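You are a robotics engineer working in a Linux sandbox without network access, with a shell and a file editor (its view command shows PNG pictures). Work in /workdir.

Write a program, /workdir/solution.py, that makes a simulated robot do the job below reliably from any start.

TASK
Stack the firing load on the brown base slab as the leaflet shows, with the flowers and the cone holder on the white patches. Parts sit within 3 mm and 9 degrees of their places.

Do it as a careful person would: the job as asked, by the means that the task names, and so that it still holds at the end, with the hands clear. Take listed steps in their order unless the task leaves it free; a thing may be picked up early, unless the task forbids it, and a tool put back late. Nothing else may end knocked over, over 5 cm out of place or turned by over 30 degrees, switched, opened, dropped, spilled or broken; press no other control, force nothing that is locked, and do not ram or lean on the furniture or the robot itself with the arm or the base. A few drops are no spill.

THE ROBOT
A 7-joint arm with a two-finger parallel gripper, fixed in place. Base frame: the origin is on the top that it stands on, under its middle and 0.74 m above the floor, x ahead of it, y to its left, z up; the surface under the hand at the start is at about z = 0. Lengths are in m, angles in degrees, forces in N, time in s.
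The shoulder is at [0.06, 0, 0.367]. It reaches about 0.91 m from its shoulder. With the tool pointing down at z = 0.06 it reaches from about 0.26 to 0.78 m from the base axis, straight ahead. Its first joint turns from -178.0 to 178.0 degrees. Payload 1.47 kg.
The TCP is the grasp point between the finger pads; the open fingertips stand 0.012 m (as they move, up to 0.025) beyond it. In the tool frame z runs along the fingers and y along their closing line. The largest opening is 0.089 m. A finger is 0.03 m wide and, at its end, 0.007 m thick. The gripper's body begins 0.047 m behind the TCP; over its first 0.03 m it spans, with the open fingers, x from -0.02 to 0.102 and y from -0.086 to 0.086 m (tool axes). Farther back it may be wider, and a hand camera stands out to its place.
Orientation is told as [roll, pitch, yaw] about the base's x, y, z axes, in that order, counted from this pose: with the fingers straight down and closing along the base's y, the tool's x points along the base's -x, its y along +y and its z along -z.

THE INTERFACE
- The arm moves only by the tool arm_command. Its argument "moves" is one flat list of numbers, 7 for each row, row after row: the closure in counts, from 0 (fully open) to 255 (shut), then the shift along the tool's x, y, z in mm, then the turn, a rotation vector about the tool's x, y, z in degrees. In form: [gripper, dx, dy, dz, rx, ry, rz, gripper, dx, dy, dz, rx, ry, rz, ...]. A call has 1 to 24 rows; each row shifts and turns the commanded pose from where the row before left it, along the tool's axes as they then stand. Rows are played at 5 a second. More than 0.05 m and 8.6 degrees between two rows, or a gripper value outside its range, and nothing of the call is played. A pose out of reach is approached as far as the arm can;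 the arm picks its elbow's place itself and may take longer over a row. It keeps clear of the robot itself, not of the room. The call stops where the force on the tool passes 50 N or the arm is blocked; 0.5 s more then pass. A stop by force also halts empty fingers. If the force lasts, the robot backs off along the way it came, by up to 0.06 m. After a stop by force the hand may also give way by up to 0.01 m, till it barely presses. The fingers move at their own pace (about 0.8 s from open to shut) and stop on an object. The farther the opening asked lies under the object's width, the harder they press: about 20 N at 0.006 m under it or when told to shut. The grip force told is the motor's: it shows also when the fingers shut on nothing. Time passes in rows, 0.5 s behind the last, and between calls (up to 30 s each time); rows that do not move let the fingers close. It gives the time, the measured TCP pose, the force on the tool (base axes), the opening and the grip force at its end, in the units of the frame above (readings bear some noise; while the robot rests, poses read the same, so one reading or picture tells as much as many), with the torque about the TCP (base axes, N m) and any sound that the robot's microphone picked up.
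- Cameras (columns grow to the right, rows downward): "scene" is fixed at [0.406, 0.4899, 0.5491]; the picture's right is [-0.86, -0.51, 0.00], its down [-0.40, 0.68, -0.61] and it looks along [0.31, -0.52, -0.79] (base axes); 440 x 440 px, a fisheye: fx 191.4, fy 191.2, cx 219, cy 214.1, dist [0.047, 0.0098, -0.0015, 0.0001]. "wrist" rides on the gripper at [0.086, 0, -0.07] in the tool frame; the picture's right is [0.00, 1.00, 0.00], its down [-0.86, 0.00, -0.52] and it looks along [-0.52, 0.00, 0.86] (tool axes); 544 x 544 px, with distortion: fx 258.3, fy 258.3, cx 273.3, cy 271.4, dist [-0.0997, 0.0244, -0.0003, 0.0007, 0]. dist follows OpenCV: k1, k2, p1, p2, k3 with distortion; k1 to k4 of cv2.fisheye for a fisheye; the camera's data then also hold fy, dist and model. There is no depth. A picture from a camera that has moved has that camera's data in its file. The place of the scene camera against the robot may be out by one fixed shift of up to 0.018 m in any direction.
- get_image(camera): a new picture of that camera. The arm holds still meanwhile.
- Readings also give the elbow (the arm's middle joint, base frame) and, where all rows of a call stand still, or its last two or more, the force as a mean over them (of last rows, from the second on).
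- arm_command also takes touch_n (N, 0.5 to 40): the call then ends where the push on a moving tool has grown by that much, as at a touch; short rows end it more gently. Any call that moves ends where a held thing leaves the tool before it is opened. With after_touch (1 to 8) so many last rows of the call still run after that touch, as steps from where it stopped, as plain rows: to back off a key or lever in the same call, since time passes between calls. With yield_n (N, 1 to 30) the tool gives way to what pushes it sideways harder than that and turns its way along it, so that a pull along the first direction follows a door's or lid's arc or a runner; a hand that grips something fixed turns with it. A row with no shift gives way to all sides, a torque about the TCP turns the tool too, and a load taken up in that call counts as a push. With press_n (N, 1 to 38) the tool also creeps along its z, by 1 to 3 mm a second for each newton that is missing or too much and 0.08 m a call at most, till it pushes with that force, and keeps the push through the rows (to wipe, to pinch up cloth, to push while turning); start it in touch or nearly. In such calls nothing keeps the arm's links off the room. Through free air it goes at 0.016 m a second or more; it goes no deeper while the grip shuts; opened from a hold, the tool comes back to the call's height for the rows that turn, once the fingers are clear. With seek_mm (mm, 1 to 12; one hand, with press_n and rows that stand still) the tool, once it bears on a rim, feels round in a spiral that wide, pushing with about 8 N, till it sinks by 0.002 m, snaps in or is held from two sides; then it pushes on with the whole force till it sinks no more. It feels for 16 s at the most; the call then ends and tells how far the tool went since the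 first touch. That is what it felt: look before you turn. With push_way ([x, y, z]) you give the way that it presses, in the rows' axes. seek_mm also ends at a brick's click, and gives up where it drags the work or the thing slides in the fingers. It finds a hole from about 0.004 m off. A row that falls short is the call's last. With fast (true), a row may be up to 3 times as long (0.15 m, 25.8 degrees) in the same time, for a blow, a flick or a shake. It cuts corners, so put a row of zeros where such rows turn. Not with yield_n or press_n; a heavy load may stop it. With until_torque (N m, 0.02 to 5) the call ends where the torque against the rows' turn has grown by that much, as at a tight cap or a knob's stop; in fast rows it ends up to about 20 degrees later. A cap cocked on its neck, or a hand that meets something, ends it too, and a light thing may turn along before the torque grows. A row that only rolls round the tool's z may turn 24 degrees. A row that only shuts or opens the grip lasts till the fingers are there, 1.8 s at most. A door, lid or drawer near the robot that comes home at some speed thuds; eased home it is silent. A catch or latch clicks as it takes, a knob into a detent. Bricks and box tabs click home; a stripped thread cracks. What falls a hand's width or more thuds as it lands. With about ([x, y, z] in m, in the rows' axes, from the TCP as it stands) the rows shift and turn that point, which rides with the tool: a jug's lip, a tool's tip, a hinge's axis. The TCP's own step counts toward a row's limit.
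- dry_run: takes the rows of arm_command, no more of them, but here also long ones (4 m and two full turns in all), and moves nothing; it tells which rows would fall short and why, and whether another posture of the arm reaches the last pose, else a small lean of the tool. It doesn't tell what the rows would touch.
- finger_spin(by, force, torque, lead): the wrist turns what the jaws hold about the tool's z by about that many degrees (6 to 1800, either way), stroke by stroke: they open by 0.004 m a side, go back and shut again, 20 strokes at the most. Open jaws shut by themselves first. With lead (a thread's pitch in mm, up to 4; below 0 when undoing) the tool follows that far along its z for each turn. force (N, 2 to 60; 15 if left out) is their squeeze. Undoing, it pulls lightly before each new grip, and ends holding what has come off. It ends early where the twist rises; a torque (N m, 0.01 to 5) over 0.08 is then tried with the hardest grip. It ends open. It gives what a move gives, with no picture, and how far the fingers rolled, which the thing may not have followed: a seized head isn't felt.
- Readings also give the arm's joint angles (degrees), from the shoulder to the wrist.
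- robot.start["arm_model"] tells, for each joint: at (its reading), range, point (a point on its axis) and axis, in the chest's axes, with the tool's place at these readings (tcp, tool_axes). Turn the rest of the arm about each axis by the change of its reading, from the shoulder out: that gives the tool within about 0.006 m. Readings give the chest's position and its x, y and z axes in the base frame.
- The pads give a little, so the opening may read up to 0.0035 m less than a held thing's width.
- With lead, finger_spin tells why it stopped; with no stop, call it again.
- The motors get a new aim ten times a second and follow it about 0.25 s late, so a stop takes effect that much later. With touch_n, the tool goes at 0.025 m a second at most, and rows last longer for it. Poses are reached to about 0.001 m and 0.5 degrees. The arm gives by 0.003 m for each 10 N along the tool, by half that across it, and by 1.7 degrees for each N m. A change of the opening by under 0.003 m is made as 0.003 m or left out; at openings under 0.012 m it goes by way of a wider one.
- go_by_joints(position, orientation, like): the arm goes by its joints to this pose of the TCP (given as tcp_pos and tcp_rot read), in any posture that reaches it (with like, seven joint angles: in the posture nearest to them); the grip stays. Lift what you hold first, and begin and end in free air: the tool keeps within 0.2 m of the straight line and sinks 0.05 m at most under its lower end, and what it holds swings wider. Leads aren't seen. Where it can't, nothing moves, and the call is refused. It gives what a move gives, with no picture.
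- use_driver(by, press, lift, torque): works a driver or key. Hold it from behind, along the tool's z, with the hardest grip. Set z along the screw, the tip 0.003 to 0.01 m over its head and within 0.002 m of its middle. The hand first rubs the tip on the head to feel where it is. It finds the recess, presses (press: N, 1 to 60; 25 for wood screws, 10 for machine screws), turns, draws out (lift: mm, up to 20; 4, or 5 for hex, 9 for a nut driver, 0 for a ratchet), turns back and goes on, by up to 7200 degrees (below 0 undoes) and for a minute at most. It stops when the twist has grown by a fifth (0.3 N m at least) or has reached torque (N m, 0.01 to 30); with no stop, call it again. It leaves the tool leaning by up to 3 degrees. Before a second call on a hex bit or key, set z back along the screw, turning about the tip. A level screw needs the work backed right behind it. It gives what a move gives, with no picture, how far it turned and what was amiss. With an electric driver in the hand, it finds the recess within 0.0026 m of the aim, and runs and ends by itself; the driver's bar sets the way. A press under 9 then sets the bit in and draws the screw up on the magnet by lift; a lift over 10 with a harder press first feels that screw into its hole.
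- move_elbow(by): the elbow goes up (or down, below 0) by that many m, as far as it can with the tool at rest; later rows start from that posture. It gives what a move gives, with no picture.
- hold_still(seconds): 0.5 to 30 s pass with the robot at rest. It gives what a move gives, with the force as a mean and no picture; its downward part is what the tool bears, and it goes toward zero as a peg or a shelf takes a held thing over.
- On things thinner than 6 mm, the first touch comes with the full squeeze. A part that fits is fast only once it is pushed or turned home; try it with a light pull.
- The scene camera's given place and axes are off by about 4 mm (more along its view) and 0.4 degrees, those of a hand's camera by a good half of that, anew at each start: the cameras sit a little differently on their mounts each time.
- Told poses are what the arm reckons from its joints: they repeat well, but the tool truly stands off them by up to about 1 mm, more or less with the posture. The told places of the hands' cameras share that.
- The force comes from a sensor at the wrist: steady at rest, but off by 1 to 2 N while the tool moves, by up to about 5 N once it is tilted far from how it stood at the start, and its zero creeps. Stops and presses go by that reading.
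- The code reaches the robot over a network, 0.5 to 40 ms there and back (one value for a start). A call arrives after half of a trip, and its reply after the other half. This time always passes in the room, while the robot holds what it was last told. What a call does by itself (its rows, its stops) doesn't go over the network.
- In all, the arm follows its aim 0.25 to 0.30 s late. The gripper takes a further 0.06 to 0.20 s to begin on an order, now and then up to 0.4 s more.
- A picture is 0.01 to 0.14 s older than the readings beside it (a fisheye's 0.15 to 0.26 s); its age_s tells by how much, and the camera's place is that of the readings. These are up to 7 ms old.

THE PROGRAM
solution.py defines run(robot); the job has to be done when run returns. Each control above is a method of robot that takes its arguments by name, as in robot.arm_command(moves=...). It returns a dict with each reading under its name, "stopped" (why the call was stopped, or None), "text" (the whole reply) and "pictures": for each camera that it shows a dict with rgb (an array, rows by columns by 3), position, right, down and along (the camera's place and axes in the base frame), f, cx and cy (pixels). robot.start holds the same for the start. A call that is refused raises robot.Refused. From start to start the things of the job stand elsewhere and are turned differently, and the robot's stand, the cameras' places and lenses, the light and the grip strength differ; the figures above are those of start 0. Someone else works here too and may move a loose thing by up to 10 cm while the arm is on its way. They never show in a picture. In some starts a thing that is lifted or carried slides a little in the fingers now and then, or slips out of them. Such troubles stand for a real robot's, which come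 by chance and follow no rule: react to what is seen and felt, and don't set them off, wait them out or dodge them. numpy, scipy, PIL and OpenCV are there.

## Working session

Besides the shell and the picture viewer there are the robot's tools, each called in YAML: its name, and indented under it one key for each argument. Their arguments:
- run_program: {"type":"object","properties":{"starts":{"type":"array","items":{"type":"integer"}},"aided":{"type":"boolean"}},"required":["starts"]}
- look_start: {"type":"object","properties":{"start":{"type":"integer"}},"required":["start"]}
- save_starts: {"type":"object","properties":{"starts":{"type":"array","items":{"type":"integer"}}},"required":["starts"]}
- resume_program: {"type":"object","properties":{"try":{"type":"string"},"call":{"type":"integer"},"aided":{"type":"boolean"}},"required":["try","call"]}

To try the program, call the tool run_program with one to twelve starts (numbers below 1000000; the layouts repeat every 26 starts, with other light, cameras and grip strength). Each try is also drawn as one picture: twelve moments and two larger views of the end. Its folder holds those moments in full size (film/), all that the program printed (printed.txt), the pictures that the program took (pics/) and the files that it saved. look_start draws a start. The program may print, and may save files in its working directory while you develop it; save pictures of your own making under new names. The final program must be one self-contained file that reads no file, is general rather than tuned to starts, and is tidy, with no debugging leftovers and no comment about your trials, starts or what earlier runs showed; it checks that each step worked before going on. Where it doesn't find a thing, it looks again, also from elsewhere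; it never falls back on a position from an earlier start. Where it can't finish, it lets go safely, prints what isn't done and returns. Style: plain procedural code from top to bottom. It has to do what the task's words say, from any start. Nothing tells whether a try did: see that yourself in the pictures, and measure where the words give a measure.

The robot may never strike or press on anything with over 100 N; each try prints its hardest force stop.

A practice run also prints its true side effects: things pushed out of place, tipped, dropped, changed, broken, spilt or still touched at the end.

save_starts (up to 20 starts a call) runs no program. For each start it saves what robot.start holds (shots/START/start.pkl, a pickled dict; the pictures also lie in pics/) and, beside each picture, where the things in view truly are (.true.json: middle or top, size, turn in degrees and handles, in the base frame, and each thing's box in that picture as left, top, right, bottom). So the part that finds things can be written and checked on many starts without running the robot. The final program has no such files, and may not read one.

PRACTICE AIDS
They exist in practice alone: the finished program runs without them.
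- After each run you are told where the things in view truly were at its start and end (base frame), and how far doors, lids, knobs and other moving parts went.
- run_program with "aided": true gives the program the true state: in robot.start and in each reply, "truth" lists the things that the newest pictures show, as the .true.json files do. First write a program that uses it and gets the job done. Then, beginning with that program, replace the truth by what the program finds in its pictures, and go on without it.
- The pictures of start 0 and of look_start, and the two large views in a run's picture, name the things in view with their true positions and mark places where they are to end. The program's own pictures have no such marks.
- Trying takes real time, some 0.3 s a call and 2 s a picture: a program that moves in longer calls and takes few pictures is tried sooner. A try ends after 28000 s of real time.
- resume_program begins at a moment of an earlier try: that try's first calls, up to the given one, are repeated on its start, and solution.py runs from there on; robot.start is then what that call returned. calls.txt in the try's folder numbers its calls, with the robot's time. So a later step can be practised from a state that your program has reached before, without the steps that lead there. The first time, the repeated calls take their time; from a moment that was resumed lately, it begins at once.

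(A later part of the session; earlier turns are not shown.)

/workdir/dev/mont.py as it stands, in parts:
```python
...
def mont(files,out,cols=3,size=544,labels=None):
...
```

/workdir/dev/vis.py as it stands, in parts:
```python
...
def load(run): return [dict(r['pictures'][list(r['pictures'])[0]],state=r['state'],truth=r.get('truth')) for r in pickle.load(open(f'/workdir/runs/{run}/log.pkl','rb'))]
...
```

```bash
cd /workdir/runs; ls 055_start7022 055_start7020; ls 055_start7020/film; cat ../dev/score.py; cat ../dev/mont.py | head -30
```

```text
055_start7020:
calls.txt
film
film.png
pics
printed.txt
solution.py

055_start7022:
calls.txt
film
film.png
pics
printed.txt
solution.py
00_0s.png
01_31s.png
02_60s.png
03_113s.png
04_152s.png
05_189s.png
06_247s.png
07_310s.png
08_391s.png
09_484s.png
10_601s.png
11_732s.png
from runlog import *
import os
def score(d):
    L=pickle.load(open(d+'/log.pkl','rb')); T=[L['truth'][n] for n in sorted(L['truth']) if L['truth'][n]]
    if not T: return
    S=[[t for t in x if 'slab' in t['name']] for x in T]; S=[s[0] for s in S if s][-1]
    if not any(t['kind']=='slab' for t in L['things']): return
    est=[t for t in L['things'] if t['kind']=='slab'][0]['pose']
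    yaw=m.heading(est) if abs(m.wrapped(m.heading(est)-S['yaw']))<0.6 else S['yaw']
    bases={'slab':m.frame((*np.array(S['centre'][:2])*1000,12),m.turn('z',yaw))}; out=[]
    for kind,base,at in m.STEPS:
        p=bases[base]@m.frame(at); bases.setdefault(kind,p); c=m.middle(dict(kind=kind,pose=p)) if 'cone' not in kind else m.carry(p,[(0,2.33,29.1)])[0]
        e=None
        for x in T[::-1]:
            cand=[t for t in x if kindof(t['name'])==kind and np.linalg.norm(np.array(t['centre'])*1000-c)<25]
            if cand: t=cand[0]; e=np.array(t['centre'])*1000-c; break
        if e is None: out.append(kind[:2]+' ??'); continue
        tw=0 if m.family(kind) in m.ROUND else abs(m.wrapped(t['yaw']-yaw))
        out.append(f"{kind[:2]} {np.linalg.norm(e[:2]):.1f}"+(f"z{e[2]:.0f}" if abs(e[2])>1.5 else '')+(f"y{tw:.0f}" if tw>1.5 else '')+(f"t{t['tilt']}" if t.get('tilt',0)>1 else ''))
    print(os.path.basename(d),' '.join(out))
for a in sys.argv[1:]:
    for d in sorted(glob.glob(f'/workdir/runs/{a}*')): score(d)
import sys,cv2,numpy as np,os
def mont(files,out,cols=3,size=544,labels=None):
    ims=[]
    for i,f in enumerate(files):
        im=cv2.imread(f) if isinstance(f,str) else f
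        if size: im=cv2.resize(im,(size,size*im.shape[0]//im.shape[1]),interpolation=cv2.INTER_CUBIC if size>im.shape[1] else cv2.INTER_AREA)
        im=im.copy()
        lab=labels[i] if labels else (os.path.basename(f)[:12] if isinstance(f,str) else str(i))
        cv2.putText(im,lab,(5,20),0,0.6,(0,255,255),2); ims.append(im)
    H=max(i.shape[0] for i in ims);W=max(i.shape[1] for i in ims)
    ims=[cv2.copyMakeBorder(i,0,H-i.shape[0],0,W-i.shape[1],0) for i in ims]
    while len(ims)%cols: ims.append(ims[0]*0)
    cv2.imwrite(out,np.vstack([np.hstack(ims[i:i+cols]) for i in range(0,len(ims),cols)]))
if __name__=='__main__':
    mont(sys.argv[4:],sys.argv[1],int(sys.argv[2]),int(sys.argv[3]))
```

View /workdir/runs/055_start7022/film.png

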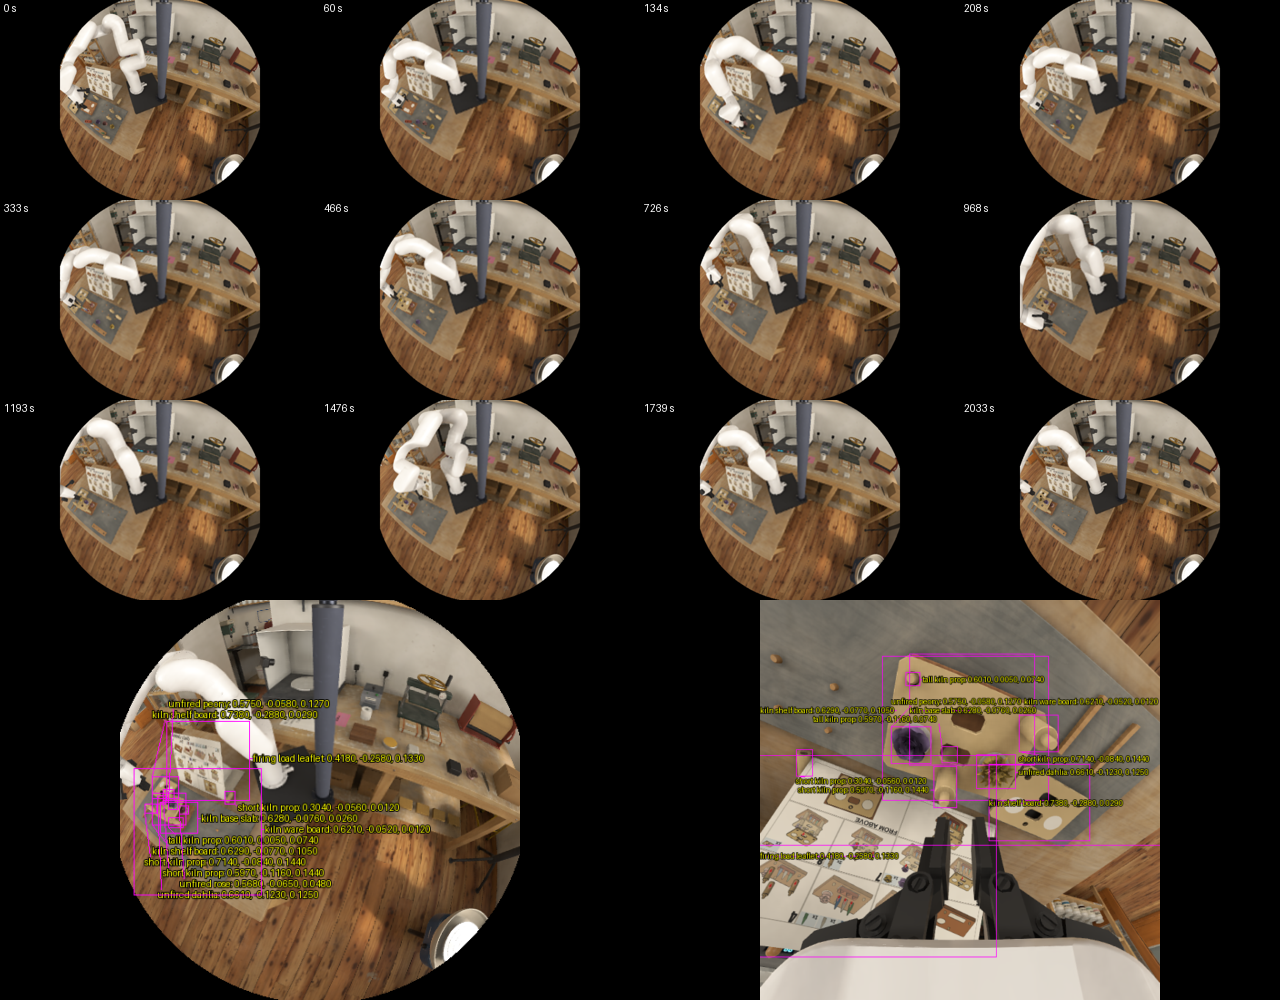

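```bash
cd /workdir/runs; cat > /tmp/ends.py <<'EOF'
import numpy as np
# end states as printed by the run (slab x, y, yaw; things)
E={
7020:((562,-16,-43),[('tall',478,-1,74),('board',561,-15,166,-43),('short',596,21,144),('short',477,-1,144),('board',562,-16,105,-43),('rose',622,-34,48),('dahlia',536,34,125),('holder',534,-47,38,-43),('blue',555,-67,63,-42)]),
7021:((512,-170,65),[('tall',525,-255,74),('board',512,-170,166,65),('short',525,-255,144),('short',467,-149,144),('board',512,-170,105,65),('rose',511,-109,48),('peony',520,-113,127),('holder',550,-188,38,66),('blue',561,-161,63,65)]),
7023:((612,-67,135),[('tall',696,-85,74),('tall',595,17,74),('board',612,-67,105,135),('short',595,17,144),('short',697,-85,144),('short',577,-103,144),('board',612,-67,166,135),('rose',553,-47,48),('peony',560,-42,127),('holder',642,-37,38,135),('blue',621,-17,63,135)]),
7024:((448,-341,91),[('tall',398,-342,74),('tall',497,-412,74),('board',448,-342,105,91),('short',398,-342,144),('short',497,-412,144),('board',448,-341,166,91),('rose',419,-287,48),('peony',429,-288,127),('holder',491,-340,38,91),('blue',489,-311,63,91)]),
7025:((540,8,134),[('tall',504,-27,74),('board',540,8,166,134),('short',624,-11,144),('short',504,-26,144),('board',540,8,105,134),('rose',481,30,48),('holder',571,37,38,134),('white',570,37,63,134),('blue',550,58,63,134)]),
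7026:((593,-42,-58),[('tall',514,-6,74),('board',592,-42,105,-58),('short',515,-6,144),('short',635,-16,144),('board',592,-43,166,-58),('rose',644,-73,48),('dahlia',579,14,125),('peony',635,-79,127),('holder',557,-65,38,-57),('blue',572,-89,63,-57)]),
7027:((610,-65,135),[('tall',575,-101,74),('board',611,-65,105,135),('short',695,-83,144),('short',576,-101,144),('board',611,-65,166,135),('rose',553,-46,48),('dahlia',637,-117,125),('peony',561,-40,127),('holder',641,-36,38,135),('blue',620,-16,63,135)]),
7028:((480,385,180),[('board',480,386,105,-180),('short',481,336,144),('short',553,433,144),('board',480,386,166,-180),('peony',427,368,127),('holder',481,427,38,-179),('blue',452,426,63,180)]),
7029:((430,-421,90),[('board',430,-421,105,90),('short',380,-421,144),('short',477,-493,144),('board',430,-422,166,90),('rose',403,-366,48),('holder',472,-422,38,90),('blue',471,-393,63,90)]),
7030:((612,-67,135),[('tall',576,-102,74),('board',612,-67,105,135),('short',696,-85,144),('short',576,-102,144),('board',611,-67,166,135),('rose',552,-46,48),('dahlia',637,-118,125),('peony',561,-41,127),('holder',641,-36,38,136),('blue',620,-17,63,136)]),
7031:((458,450,-176),[('board',459,450,105,-176),('short',462,400,144),('short',527,502,144),('board',458,450,166,-176),('rose',407,418,48),('peony',406,430,127),('holder',456,492,38,-176),('blue',427,490,63,-176)]),
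}
P=[(0,50),(-72,-47),(72,-47)]
T=dict(tall=P,short=P,board=[(0,0)],rose=[(55,28)],dahlia=[(-54,18)],peony=[(54,18)],holder=[(0,-42)],blue=[(29,-41.8)],white=[(0,-41.8)],green=[(-29,-41.8)])
for s,((x,y,a),L) in E.items():
    c,n=np.cos(np.radians(a)),np.sin(np.radians(a)); out=[]
    for t in L:
        d=np.array([t[1]-x,t[2]-y]); l=np.array([c*d[0]+n*d[1],-n*d[0]+c*d[1]])
        e=min(np.linalg.norm(l-p) for p in T[t[0]]); out.append((e,t[0],abs((t[4]-a+180)%360-180) if len(t)>4 else 0))
    print(s,'worst %.1f mm (%s)'%max(out)[:2],'worst turn',max(o[2] for o in out), len(out),'listed')
EOF
python /tmp/ends.py; cat 055_start7022/calls.txt | cut -c1-200 | sed -n 1,5p; ls 055_start7022/pics | wc -l; ls 055_start7020/pics | tail -8
```

```text
7020 worst 1.4 mm (board) worst turn 1 9 listed
7021 worst 1.6 mm (peony) worst turn 1 9 listed
7023 worst 1.2 mm (peony) worst turn 0 11 listed
7024 worst 1.0 mm (holder) worst turn 0 10 listed
7025 worst 2.0 mm (rose) worst turn 0 9 listed
7026 worst 2.1 mm (rose) worst turn 1 10 listed
7027 worst 2.0 mm (peony) worst turn 0 10 listed
7028 worst 1.4 mm (short) worst turn 1 7 listed
7029 worst 1.3 mm (blue) worst turn 0 7 listed
7030 worst 2.3 mm (rose) worst turn 1 10 listed
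7031 worst 1.9 mm (rose) worst turn 0 8 listed
1 1.2 s arm_command
2 7.4 s go_by_joints
3 8.4 s hold_still
4 8.4 s get_image
5 11.0 s go_by_joints
538
484_wrist.json
484_wrist.png
492_wrist.json
492_wrist.png
495_wrist.json
495_wrist.png
501_wrist.json
501_wrist.png
```

```bash
cd /workdir/dev; cat > /tmp/m.py <<'EOF'
import glob,cv2,sys
sys.path.insert(0,'/workdir/dev')
from mont import mont
fs=[];ls=[]
for s in (7020,7021,7023,7024,7025,7026,7027,7028,7029,7030,7031):
    p=sorted(glob.glob(f'/workdir/runs/055_start{s}/pics/*_wrist.png'),key=lambda f:int(f.split('/')[-1].split('_')[0]))
    for f in p[-2:]:
        fs.append(cv2.imread(f)[60:400,100:440]); ls.append(str(s))
mont(fs,'/tmp/o.png',6,300,ls)
EOF
python /tmp/m.py
```

```text
(no output)
```

View /tmp/o.png

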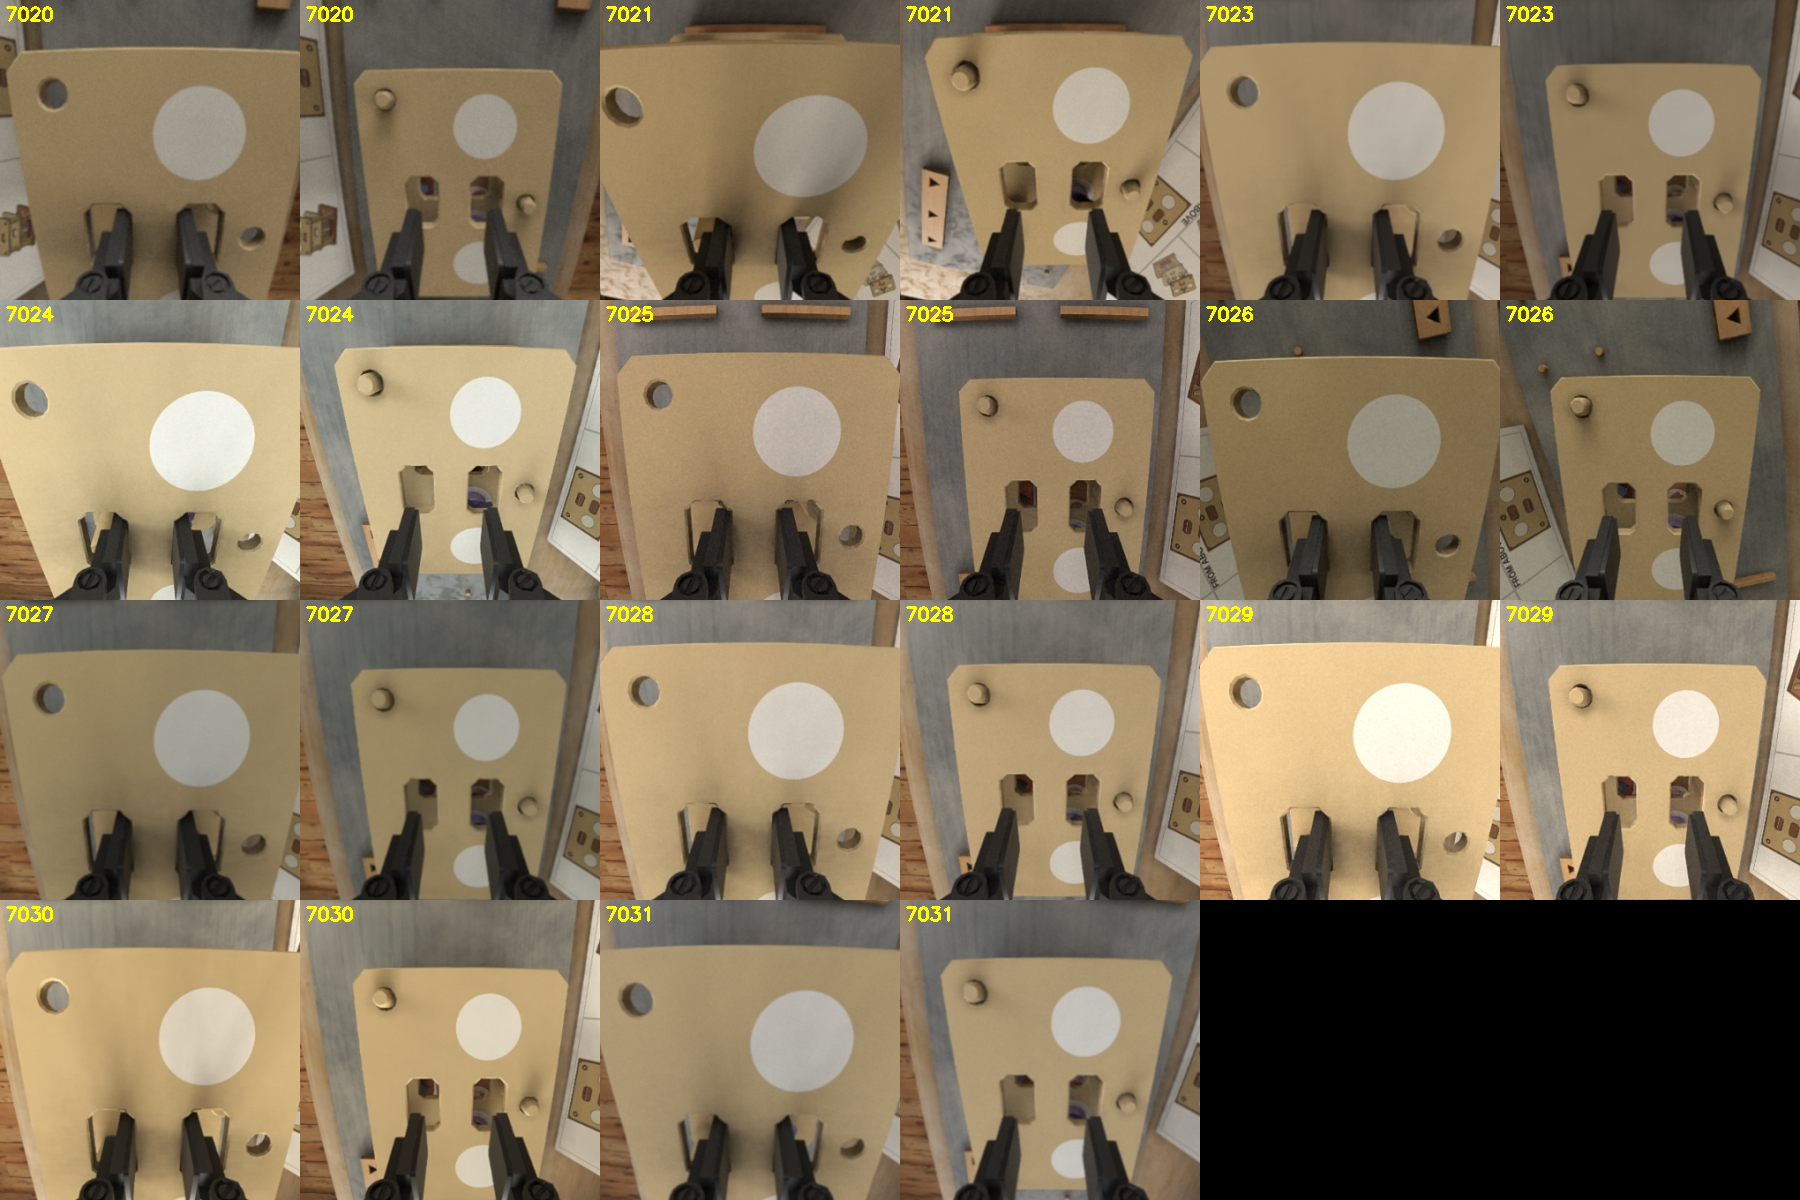

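```bash
cd /workdir/runs/055_start7022; cat printed.txt | head -5; python - <<'EOF'
import json,glob,numpy as np
fs=sorted(glob.glob('pics/*_wrist.json'),key=lambda f:int(f.split('/')[-1].split('_')[0]))
print(json.load(open(fs[5])))
for f in fs:
    n=int(f.split('/')[-1].split('_')[0])
    if 380<n<720:
        j=json.load(open(f)); print(n,np.round(1000*np.array(j['position'])).astype(int),np.round(j['along'],2),end=' | ')
EOF
echo; sed -n 395,640p calls.txt | cut -c1-70 | awk '{printf "%s; ", $0} END {print ""}' | sed 's/arm_command/ac/g; s/hold_still/hs/g; s/get_image/IMG/g; s/go_by_joints/J/g'
```

```text
Setback: the short prop slipped out of the fingers
Setback: the short prop slipped out of the fingers
Setback: the short prop slipped out of the fingers
Setback: the short prop cannot be picked up
Setback: the short prop cannot be picked up
{'position': [0.5047, 0.0491, 0.4395], 'right': [0.7021, -0.712, 0.0017], 'down': [-0.5843, -0.5748, 0.5727], 'along': [-0.4069, -0.4031, -0.8197], 'f': 258.3, 'cx': 273.3, 'cy': 271.4, 'fy': 258.3, 'dist': [-0.0997, 0.0244, -0.0003, 0.0007, 0], 'model': 'radial', 'age_s': 0.015}
382 [653 -90 270] [-0.48  0.2  -0.86] | 389 [653 -91 234] [-0.48  0.2  -0.86] | 396 [653 -92 255] [-0.48  0.2  -0.86] | 400 [ 632 -154  342] [-0.02  0.57 -0.82] | 403 [652  -4 342] [-0.17 -0.55 -0.82] | 408 [451  86 197] [-0.38  0.35 -0.86] | 418 [ 665 -169  267] [-0.4   0.32 -0.86] | 424 [ 664 -170  279] [-0.4   0.32 -0.86] | 430 [434 126 189] [-0.55 -0.24 -0.8 ] | 441 [ 795 -230  382] [-0.27 -0.12 -0.96] | 444 [740   6 378] [-0.25 -0.35 -0.9 ] | 447 [508 -51 381] [-0.1  -0.28 -0.96] | 450 [531 168 381] [-0.1  -0.28 -0.96] | 453 [368 323 377] [-0.15 -0.41 -0.9 ] | 456 [321  11 377] [ 0.06 -0.13 -0.99] | 460 [ 632 -154  342] [-0.02  0.58 -0.82] | 463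 [652  -4 342] [-0.17 -0.55 -0.82] | 468 [436 117 189] [-0.56 -0.22 -0.8 ] | 476 [790 -28 260] [-0.48 -0.36 -0.8 ] | 482 [789 -28 270] [-0.48 -0.36 -0.8 ] | 488 [393 -38 148] [-0.85  0.23 -0.47] | 493 [397   9 148] [-0.88 -0.08 -0.47] | 498 [316 142 125] [-0.32 -0.89 -0.32] | 504 [349  69 113] [-0.68 -0.56 -0.49] | 514 [ 796 -231  383] [-0.28 -0.1  -0.96] | 517 [697  76 364] [ 0.05 -0.58 -0.82] | 521 [508 -51 382] [ 0.02 -0.3  -0.95] | 524 [532 166 382] [ 0.02 -0.29 -0.96] | 527 [349 267 382] [ 0.1  -0.27 -0.96] | 531 [306 -50 364] [ 0.    0.01 -1.  ] | 536 [ 632 -154  342] [-0.02  0.58 -0.82] | 540 [652  -4 342] [-0.17 -0.55 -0.82] | 544 [384 -96 148] [-0.63  0.62 -0.47] | 549 [400   9 167] [-0.79 -0.07 -0.6 ] | 554 [302 152 125] [-0.08 -0.94 -0.33] | 560 [368  73 124] [-0.6  -0.55 -0.57] | 570 [714 -84 342] [ 0.34 -0.61 -0.72] | 573 [678  71 364] [ 0.15 -0.56 -0.82] | 577 [508 -52 382] [ 0.15 -0.25 -0.96] | 580 [532 165 382] [ 0.15 -0.26 -0.96] | 583 [349 268 382] [ 0.15 -0.26 -0.96] | 586 [326  14 377] [ 0.07 -0.12 -0.99] | 589 [ 632 -154  342] [-0.02  0.58 -0.82] | 592 [652  -4 342] [-0.17 -0.54 -0.82] | 597 [305 -56 202] [ 0.2   0.22 -0.96] | 602 [396  67 124] [-0.56 -0.76 -0.33] | 607 [348  90 124] [-0.27 -0.91 -0.33] | 611 [ 689 -101  341] [ 0.45 -0.54 -0.72] | 614 [659  64 363] [ 0.24 -0.53 -0.82] | 617 [508 -51 381] [ 0.12 -0.27 -0.96] | 620 [531 166 382] [ 0.25 -0.17 -0.95] | 623 [348 268 381] [ 0.25 -0.17 -0.95] | 626 [321  12 377] [ 0.06 -0.13 -0.99] | 630 [ 632 -154  342] [-0.02  0.58 -0.82] | 633 [652  -4 342] [-0.17 -0.55 -0.82] | 637 [304 -57 202] [ 0.2   0.23 -0.95] | 642 [425  38 123] [-0.74 -0.59 -0.33] | 647 [348  90 124] [-0.27 -0.91 -0.33] | 651 [ 638 -287  342] [ 0.65  0.24 -0.72] | 654 [696  75 363] [ 0.05 -0.57 -0.82] | 657 [507 -51 381] [ 0.1  -0.28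 -0.96] | 660 [531 167 382] [ 0.23 -0.19 -0.96] | 664 [348 269 381] [ 0.29 -0.05 -0.96] | 667 [329  16 377] [ 0.08 -0.11 -0.99] | 670 [ 632 -154  342] [-0.02  0.58 -0.82] | 673 [652  -4 342] [-0.17 -0.55 -0.82] | 677 [305 -56 202] [ 0.2   0.22 -0.95] | 682 [445   4 124] [-0.87 -0.38 -0.32] | 688 [348  91 124] [-0.27 -0.91 -0.33] | 692 [ 633 -272  341] [ 0.68  0.18 -0.71] | 695 [707  76 364] [ 0.   -0.02 -1.  ] | 698 [508 -50 382] [ 0.21  0.21 -0.96] | 701 [532 168 382] [ 0.25 -0.15 -0.96] | 704 [348 268 381] [ 0.29 -0.08 -0.95] | 707 [326  13 377] [ 0.07 -0.12 -0.99] | 711 [ 632 -154  342] [-0.02  0.57 -0.82] | 714 [652  -4 342] [-0.17 -0.55 -0.82] | 718 [305 -56 201] [ 0.2   0.22 -0.95] | 
395 603.6 s ac; 396 604.8 s ac; 397 606.2 s ac; 398 609.7 s J; 399 610.7 s hs; 400 610.8 s IMG; 401 613.1 s J; 402 614.1 s hs; 403 614.1 s IMG; 404 616.9 s J; 405 617.9 s hs; 406 617.9 s IMG; 407 619.5 s J; 408 620.5 s hs; 409 620.5 s IMG; 410 622.3 s J; 411 623.3 s hs; 412 623.3 s IMG; 413 626.4 s J; 414 627.4 s hs; 415 627.4 s IMG; 416 650.6 s J; 417 651.6 s hs; 418 651.6 s IMG; 419 655.7 s J; 420 656.7 s hs; 421 656.7 s IMG; 422 660.0 s ac; 423 662.3 s J; 424 663.0 s ac; 425 664.1 s hs; 426 664.1 s IMG; 427 665.0 s ac; 428 667.9 s ac; 429 669.1 s ac; 430 670.2 s ac; 431 671.2 s ac; 432 673.8 s J; 433 674.8 s hs; 434 674.8 s IMG; 435 675.7 s ac; 436 679.4 s ac; 437 680.4 s ac; 438 681.8 s ac; 439 682.8 s hs; 440 682.8 s IMG; 441 684.7 s ac; 442 688.0 s J; 443 689.1 s ac; 444 690.1 s hs; 445 690.1 s IMG; 446 691.2 s ac; 447 692.1 s J; 448 692.8 s ac; 449 693.8 s hs; 450 693.8 s IMG; 451 694.9 s ac; 452 696.2 s J; 453 697.0 s ac; 454 698.0 s hs; 455 698.0 s IMG; 456 702.1 s ac; 457 702.9 s ac; 458 704.0 s J; 459 705.0 s ac; 460 706.0 s hs; 461 706.0 s IMG; 462 706.8 s ac; 463 709.8 s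 ac; 464 711.0 s ac; 465 712.1 s ac; 466 712.8 s ac; 467 714.0 s ac; 468 716.3 s ac; 469 719.8 s J; 470 720.8 s hs; 471 720.8 s IMG; 472 722.7 s J; 473 723.7 s hs; 474 723.7 s IMG; 475 726.4 s J; 476 727.4 s hs; 477 727.4 s IMG; 478 729.7 s J; 479 730.8 s hs; 480 730.8 s IMG; 481 733.1 s J; 482 734.1 s hs; 483 734.1 s IMG; 484 736.4 s J; 485 737.1 s ac; 486 738.1 s hs; 487 738.1 s IMG; 488 756.0 s ac; 489 761.9 s J; 490 762.6 s ac; 491 763.6 s hs; 492 763.6 s IMG; 493 767.7 s J; 494 768.7 s hs; 495 768.7 s IMG; 496 771.8 s J; 497 772.6 s ac; 498 773.6 s hs; 499 773.6 s IMG; 500 774.6 s ac; 501 775.8 s J; 502 776.5 s ac; 503 777.5 s hs; 504 777.5 s IMG; 505 778.6 s ac; 506 780.0 s J; 507 780.8 s ac; 508 781.8 s hs; 509 781.8 s IMG; 510 786.5 s ac; 511 787.3 s ac; 512 788.5 s J; 513 789.5 s ac; 514 790.5 s hs; 515 790.5 s IMG; 516 791.4 s ac; 517 794.3 s ac; 518 795.5 s ac; 519 796.6 s ac; 520 797.8 s ac; 521 799.0 s ac; 522 800.6 s ac; 523 803.5 s J; 524 804.5 s hs; 525 804.5 s IMG; 526 806.8 s J; 527 807.8 s hs; 528 807.8 s IMG; 529 810.4 s J; 530 811.4 s hs; 531 811.4 s IMG; 532 813.7 s J; 533 814.7 s hs; 534 814.8 s IMG; 535 817.3 s J; 536 818.3 s hs; 537 818.3 s IMG; 538 821.0 s J; 539 822.0 s hs; 540 822.0 s IMG; 541 843.5 s J; 542 844.5 s hs; 543 844.5 s IMG; 544 848.6 s J; 545 849.6 s hs; 546 849.6 s IMG; 547 855.4 s J; 548 856.4 s ac; 549 857.4 s hs; 550 857.4 s IMG; 551 858.7 s ac; 552 862.7 s J; 553 863.4 s ac; 554 864.4 s hs; 555 864.4 s IMG; 556 865.5 s ac; 557 866.5 s J; 558 867.2 s ac; 559 868.2 s hs; 560 868.2 s IMG; 561 874.0 s ac; 562 876.8 s J; 563 877.9 s hs; 564 877.9 s IMG; 565 880.2 s J; 566 881.2 s hs; 567 881.2 s IMG; 568 883.6 s J; 569 884.6 s hs; 570 884.6 s IMG; 571 887.0 s J; 572 888.0 s hs; 573 888.0 s IMG; 574 890.5 s J; 575 891.5 s hs; 576 891.5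 s IMG; 577 894.0 s J; 578 895.1 s hs; 579 895.1 s IMG; 580 918.4 s J; 581 919.4 s hs; 582 919.4 s IMG; 583 923.5 s J; 584 924.5 s hs; 585 924.5 s IMG; 586 930.2 s J; 587 931.3 s ac; 588 932.3 s hs; 589 932.3 s IMG; 590 933.5 s ac; 591 937.5 s J; 592 938.2 s ac; 593 939.2 s hs; 594 939.3 s IMG; 595 940.3 s ac; 596 941.4 s J; 597 942.2 s ac; 598 943.2 s hs; 599 943.2 s IMG; 600 948.8 s ac; 601 953.0 s J; 602 954.0 s hs; 603 954.1 s IMG; 604 959.5 s J; 605 960.5 s hs; 606 960.5 s IMG; 607 962.5 s J; 608 963.5 s hs; 609 963.5 s IMG; 610 965.0 s J; 611 966.0 s hs; 612 966.0 s IMG; 613 967.5 s J; 614 968.5 s hs; 615 968.5 s IMG; 616 970.6 s J; 617 971.6 s hs; 618 971.6 s IMG; 619 995.7 s J; 620 996.7 s hs; 621 996.7 s IMG; 622 1000.8 s J; 623 1001.8 s hs; 624 1001.8 s IMG; 625 1007.5 s J; 626 1008.5 s ac; 627 1009.5 s hs; 628 1009.5 s IMG; 629 1010.8 s ac; 630 1014.6 s J; 631 1015.4 s ac; 632 1016.4 s hs; 633 1016.4 s IMG; 634 1017.6 s ac; 635 1018.8 s J; 636 1019.5 s ac; 637 1020.5 s hs; 638 1020.5 s IMG; 639 1026.0 s ac; 640 1030.4 s J; 
```

```bash
cd /workdir/dev; cat > /tmp/m.py <<'EOF'
import glob,cv2,sys
sys.path.insert(0,'/workdir/dev')
from mont import mont
ns=[int(a) for a in sys.argv[2:]]
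mont([cv2.imread(f'/workdir/runs/{sys.argv[1]}/pics/{n:03d}_wrist.png') for n in ns],'/tmp/o.png',4,420,[str(n) for n in ns])
EOF
python /tmp/m.py 055_start7022 430 468 488 493 498 504 544 549 554 560 597 607
```

```text
(no output)
```

View /tmp/o.png

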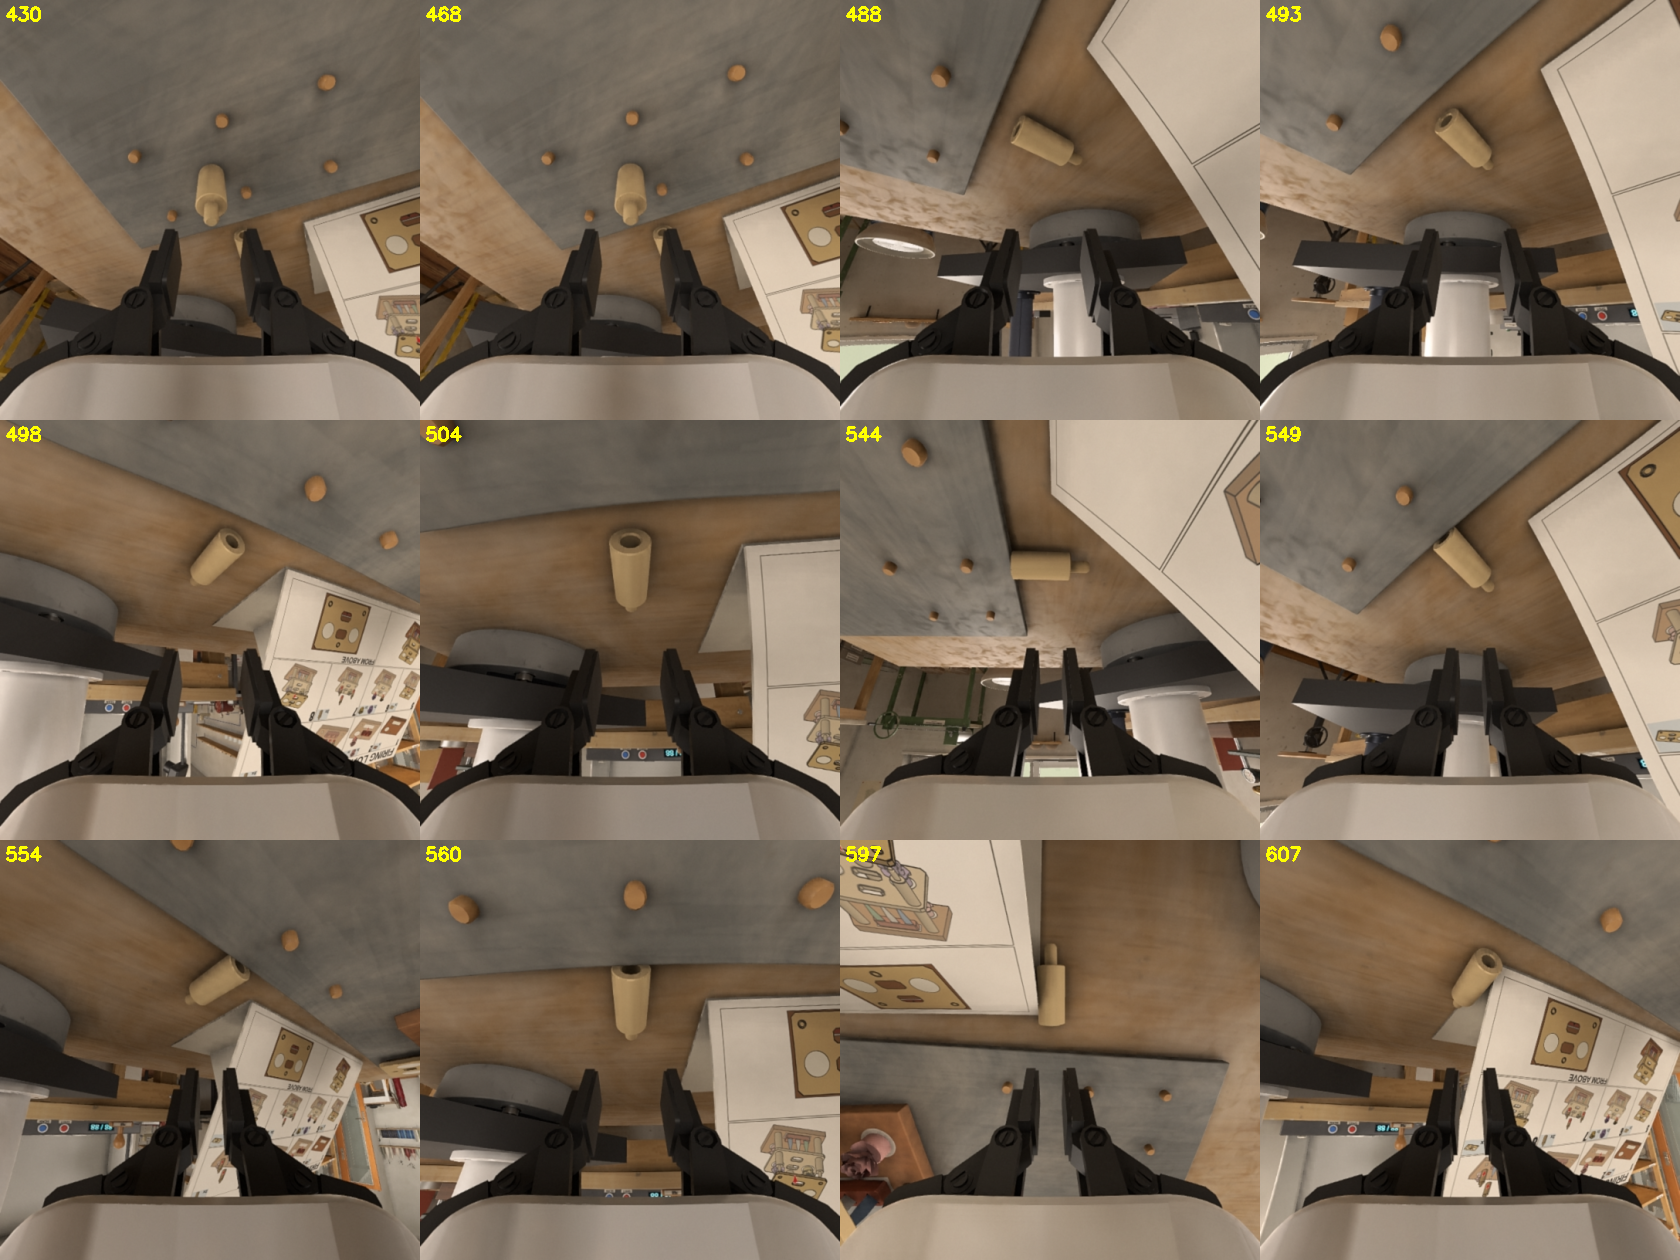

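```bash
cd /workdir/runs; for d in $(ls -d 0[3-5]*_start*); do n=${d##*start}; l=$((n%26)); if [ $l = 2 -o $l = 4 -o $l = 5 ]; then echo "$d L$l calls $(wc -l < $d/calls.txt) : $(grep -h Setback $d/printed.txt | sort | uniq -c | tr '\n' ';' | cut -c1-300)"; fi; done; cat ../dev/mkresume.sh; cat ../dev/wrap.py; cat ../dev/offline.py; cat ../dev/t_slips.py
```

```text
032_start28 L2 calls 608 : 
032_start30 L4 calls 996 :       5 Setback: no short prop is to be seen;      1 Setback: the arm finds no way;      1 Setback: the board slipped out of the fingers;
032_start31 L5 calls 1000 :       1 Setback: the fingers missed the peony;     10 Setback: the peony is not where it was seen;      2 Setback: the short prop is not where it was seen;
035_start30 L4 calls 1132 :       1 Setback: no dahlia is to be seen;     13 Setback: no slab is to be seen;      1 Setback: the board is not where it was seen;      1 Setback: the hand did not get where it was sent;
036_start30 L4 calls 603 : 
037_start31 L5 calls 599 :       1 Setback: the holder is not where it was seen;
041_start5204 L4 calls 506 : 
041_start5231 L5 calls 167 :       3 Setback: the mat and the leaflet are not to be seen;
043_start1042 L2 calls 498 : 
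043_start1045 L5 calls 501 : 
043_start5231 L5 calls 547 :       1 Setback: the board slipped out of the fingers;
044_start2004 L2 calls 539 :       1 Setback: the short prop cannot be picked up;
044_start2006 L4 calls 505 : 
044_start2007 L5 calls 1318 :       1 Setback: the peony slipped out of the fingers;     14 Setback: the short prop cannot be picked up;      1 Setback: the short prop is not where it was seen;
045_start2007 L5 calls 598 : 
046_start2007 L5 calls 579 : 
047_start2007 L5 calls 581 : 
048_start2007 L5 calls 789 :       1 Setback: the short prop slipped out of the fingers;
054_start6010 L4 calls 513 :       1 Setback: the hand did not get where it was sent;
055_start7022 L2 calls 1078 :       1 Setback: no short prop is to be seen;     12 Setback: the short prop cannot be picked up;      3 Setback: the short prop slipped out of the fingers;
055_start7024 L4 calls 619 :       1 Setback: the holder slipped out of the fingers;      1 Setback: the tall prop slipped out of the fingers;
055_start7025 L5 calls 502 : 
# sh mkresume.sh RUN CALL : solution.py that goes on after a setback at that call
cat > /workdir/solution.py <<END
import sys,pickle; sys.path.insert(0,'/workdir/dev'); import wrap
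def run(robot):
    S=pickle.load(open('/workdir/runs/$1/log.pkl','rb'))['states']; state=S[max(c for c in S if c<=$2)]
    def first(job):
        job.update(grip=255,held=None); wrap.m.let_go(job); wrap.m.take_stock(job)
    wrap.resume(robot,state,first)
END
import sys,time,pickle,traceback,os,importlib.util
import numpy as np
spec=importlib.util.spec_from_file_location('main',os.environ.get('MAIN','/workdir/dev/main.py')); m=importlib.util.module_from_spec(spec); spec.loader.exec_module(m)
np.set_printoptions(precision=1,suppress=True,linewidth=200)
LOG=dict(fits=[],n=0,calls=0,truth={},time={},err=[]); J={}; STOP=[None]; LIMIT=[1300]
class Done(BaseException): pass
class Proxy:
    def __init__(s,r): s.r=r; s.start=r.start; s.Refused=r.Refused
    def __getattr__(s,k):
        def f(**kw):
            LOG['calls']+=1; t=time.time()
            if LOG['calls']>LIMIT[0] or os.path.exists('/workdir/dev/HALT'): raise Done
            try: out=getattr(s.r,k)(**kw)
            except s.r.Refused as e: say('REFUSED',k,e,np.array(kw.get('like',0))); raise
            LOG['time'][k]=LOG['time'].get(k,0)+time.time()-t
            if k=='get_image': LOG['n']+=1; LOG['truth'][LOG['n']]=out.get('truth')
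            else:
                J['clock']=out['clock']; J['last']=(k,(out['stopped'] or '')[:60],out['tcp_pos'],out['ft_force'],out['width']); J['force']=out['ft_force']
                if out['stopped'] and 'as much as was asked' not in out['stopped']: say('STOP',k,out['stopped'][:200])
                elif 'out of reach' in out['text']: say('OUT OF REACH',out['text'][-160:])
                if 'thud' in out['text'] or 'sound' in out['text'].lower(): say('SOUND',[l for l in out['text'].split('\n') if 'thud' in l or 'sound' in l.lower()][0][-150:])
            return out
        return f
def say(*a):
    s=' '.join(str(x) for x in a); open('trace.txt','a').write(f"[{LOG['calls']} p{LOG['n']} {J.get('clock',0):.0f}s] {s}\n")
def wrap(name,before=None,after=None):
    f=getattr(m,name)
    def g(*a,**k):
        b=before(*a,**k) if before else None
        r=f(*a,**k)
        if after: after(r,b,*a,**k)
        return r
    setattr(m,name,g)
def short(t): return t['kind'].replace(' cone','').replace(' prop','')
def snapped(v,b,job): v['n']=LOG['n']; J['job']=job; LOG.setdefault('width',{})[LOG['n']]=job['width']; LOG.update(mount=job['mount'],grey=job['grey'],mat=job.get('mat'))
wrap('snap',after=snapped)
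def keep(tag,t,views): LOG['fits'].append((tag,{k:t[k] for k in ('kind','pose','sunk','support') if k in t},[v['n'] for v in views]))
def refitted(r,b,job,thing,views,*a,**k):
    if len(views)>3: return
    keep('refit',r,views); say(' ',short(thing),f"s{r['support']:.2f}"+(f"/{r['in_sight']:.0f}" if r['in_sight']<40 else ''),(m.middle(r)-m.middle(thing))[:2])
wrap('refit',after=refitted)
def measured(r,g,job,view):
    t=job['held']; a=job['tool']@np.linalg.inv(g); b=job['tool']@np.linalg.inv(t['grasp']); R=m.turn('z',m.heading(job['tool']))
    f=m.fit(dict(t,pose=b),[m.expectant(view,[])],np.full(6,1e-3),reaches=(1,)); keep('hand',f,[view])
    ry=(m.Rotation.from_matrix(b[:3,:3]@a[:3,:3].T).as_rotvec(degrees=True)@R)[1]
    say(' hand',f"s{f['support']:.2f}",(b[:3,3]-a[:3,3])@R,f'ry{ry:.1f}' if abs(ry)>.05 else '')
wrap('measure_grasp',before=lambda job,view:job['held']['grasp'],after=measured)
wrap('lower',after=lambda r,b,job,goal,force:say(f' gap {r:.1f}',(job['tool']-goal)[:2,3],'' if job['stopped'] else 'NO TOUCH'))
wrap('note',after=lambda r,b,job,reading,goal:LOG['err'].append((LOG['calls'],bool(job['stopped']),(job['tool']-goal)[:3,3],job['tool'][:3,3])))
def picking(job,t,g):
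    T=t['pose']@g; say('PICK',short(t),m.middle(t).round().astype(int),f"y{m.heading(T):.0f} p{-np.degrees(np.arcsin(T[2,0])):.0f}",'' if m.upright(t) else 'lying')
wrap('pick',before=picking,after=lambda r,b,job,t,g:say(f" w{job['width']:.1f}"))
def placed(r,b,job,t,base,step,spin):
    if 'base' not in t: say(' AGAIN')
    else: say(' off',(np.linalg.inv(m.ideal_pose(t))@t['pose'])[:2,3])
    if STOP[0] and STOP[0](job): raise Done
wrap('put_in_place',after=placed)
wrap('require',before=lambda c,t:None if c else say('  REQ',J.get('last')))
wrap('check_level',before=lambda job,*a:say('CHECK'))
wrap('set_down',before=lambda job,T:say(' SET DOWN',T[:3,3],f'tilt {m.tilt(T):.0f}'))
wrap('survey',after=lambda r,b,job:say('survey',', '.join(f"{t['kind']}{'' if m.upright(t) else ' L'} {t['support']:.2f}" for t in job['things'] if m.is_loose(t) and (t.get('support',1)<0.6 or not m.upright(t))),len(job['things'])))
wrap('study',after=lambda r,b,job,t:say('study',t['kind'],f"s{t['support']:.2f} tilt {m.tilt(t['pose']):.0f}"))
wrap('measure_mount',after=lambda r,b,job,*a:say('mount',np.round(job['mount'],2).tolist()))
SAID=[]
def told(*a):
    say('##',*a); print(*a); SAID.append((str(a),len(m.steps_left(J['job'])) if 'job' in J else 0))
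    if len(SAID)>2 and len(set(SAID[-3:]))==1 and a[0]=='Setback:': raise Done
m.print=told
def run(robot):
    t0=time.time()
    try: m.run(Proxy(robot))
    except Done: pass
    except Exception: say(traceback.format_exc()); print(traceback.format_exc()[-600:])
    job=J['job']; LOG['things']=[{k:t[k] for k in ('kind','pose','step') if k in t} for t in job['things']]
    pickle.dump(LOG,open('log.pkl','wb')); print('calls',LOG['calls'],'pics',LOG['n'],f'{time.time()-t0:.0f}s',{k:round(v) for k,v in LOG['time'].items()})
def peeked(r,b,prop,views,length=32):
    if length==32:
        P=m.carry(prop['pose'],m.grid([0],[0],m.corners_of(prop['kind'])[:,2].max()-np.arange(6,32,4))); lab=np.array([m.lookup(v['labels'],m.project(v,P)) for v in views])
        if not r or not (lab==m.LABEL['clay']).any(): say(' THERE?',r,lab.tolist())
wrap('could_be_there',after=peeked)
wrap('check_props',before=lambda job,base:say(' peek'))
import copy
def keep_state(job,step): LOG.setdefault('states',{})[LOG['calls']]=copy.deepcopy({k:v for k,v in job.items() if k!='robot'})
wrap('advance',before=keep_state)
def resume(robot,state,first=None):
    """Go on from a kept state instead of the first take_stock."""
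    take=m.take_stock
    def once(job):
        m.take_stock=take; keep={k:job[k] for k in ('robot','tool','aim','width','joints','stopped')}; job.update(state); job.update(keep); J['job']=job
        if first: first(job)
    m.take_stock=once; run(robot)
import sys,json,glob,os,pickle;sys.path.insert(0,'/workdir/dev')
from data import *
import main as m
AX=m.Rotation.from_matrix(np.array([[0,1,0],[-0.857,0,-0.515],[-0.515,0,0.857]]).T).as_matrix()
class Feed:
    """Stands in for the arm: pictures come from a try's folder, in order."""
    def __init__(s,name):
        s.d=glob.glob('/workdir/runs/'+name+'*')[0]
        s.ns=sorted(int(os.path.basename(f).split('_')[0]) for f in glob.glob(s.d+'/pics/*wrist.json'))[1:]; s.i=0; s.w=89
        s.start={'tcp_pos':[0.4,0,0.3]}
        m.travel=m.reach_for=lambda job,goal,**k:job.update(aim=goal,tool=goal)
        m.snap=s.snap; m.look_at=lambda job,*a:s.snap(job)
    def at(s,n,w=38): s.i=s.ns.index(n); s.w=w
    def snap(s,job):
        f=f'{s.d}/pics/{s.ns[s.i]:03d}_wrist.png'; p=json.load(open(f[:-3]+'json')); p['rgb']=cv2.imread(f)[...,::-1].copy()
        v=m.make_view(p,job['mount'],[]); tool=v['told']@np.linalg.inv(m.frame((86,0,-70),AX)); v['n']=s.ns[s.i]; s.i+=1
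        v['fingers']=np.split(m.carry(tool,m.finger_points(s.w,s.w)),2)
        return m.develop(v,job['mat'],job['grey']) if job['grey'] is not None else v
def begin(name):
    F=Feed(name); c=f'/tmp/job_{name}.pkl'
    if os.path.exists(c): job=pickle.load(open(c,'rb'))
    else:
        job=dict(robot=F,held=None,grip=0,grey=None,mount=np.zeros(6),things=[],failed=[],tries=[],setbacks=0,aim=np.eye(4),tool=np.eye(4),width=89)
        m.take_stock(job); job['robot']=None; pickle.dump(job,open(c,'wb'))
    return F,job
def stacked(job,n,skip=()):
    """The job with its first n steps done and only boards left loose."""
    slab=[t for t in job['things'] if t['kind']=='slab'][0]; bases={'slab':slab}; G=[]
    for i,st in enumerate(m.STEPS[:n]):
        g=dict(kind=st[0],pose=bases[st[1]]['pose']@m.frame(st[2]),base=bases[st[1]],step=st); bases.setdefault(st[0],g)
        if i not in skip: G.append(g)
    boards=[t for t in job['things'] if t['kind']=='board']; boards.sort(key=lambda t:-np.hypot(*t['pose'][:2,3]))
    return dict(job,things=[t for t in job['things'] if not m.is_loose(t)]+boards[n>8:][:2-(n>8)]+G)
from runlog import *
import re,os
seen=set(); N=set()
for d in sorted(glob.glob('/workdir/runs/0*')):
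    if not os.path.exists(d+'/trace.txt') or not os.path.exists(d+'/log.pkl'): continue
    s=d.split('start')[1]; T=open(d+'/trace.txt').read()
    if T.count('PICK')>12: N.add(s)
    for k in re.finditer(r'\[\d+ p(\d+) \d+s\] ## Setback: the (.*) slipped',T):
        L=pickle.load(open(d+'/log.pkl','rb')); n=int(k[1]); c=[]
        for i in range(n+1,n+7): c+=[(t.get('tilt'),round(t['centre'][2]*1000)) for t in L['truth'].get(i) or [] if kindof(t['name'])==k[2]]
        print(os.path.basename(d),k[2],sorted(set(c),key=str))
print(len(N))
```

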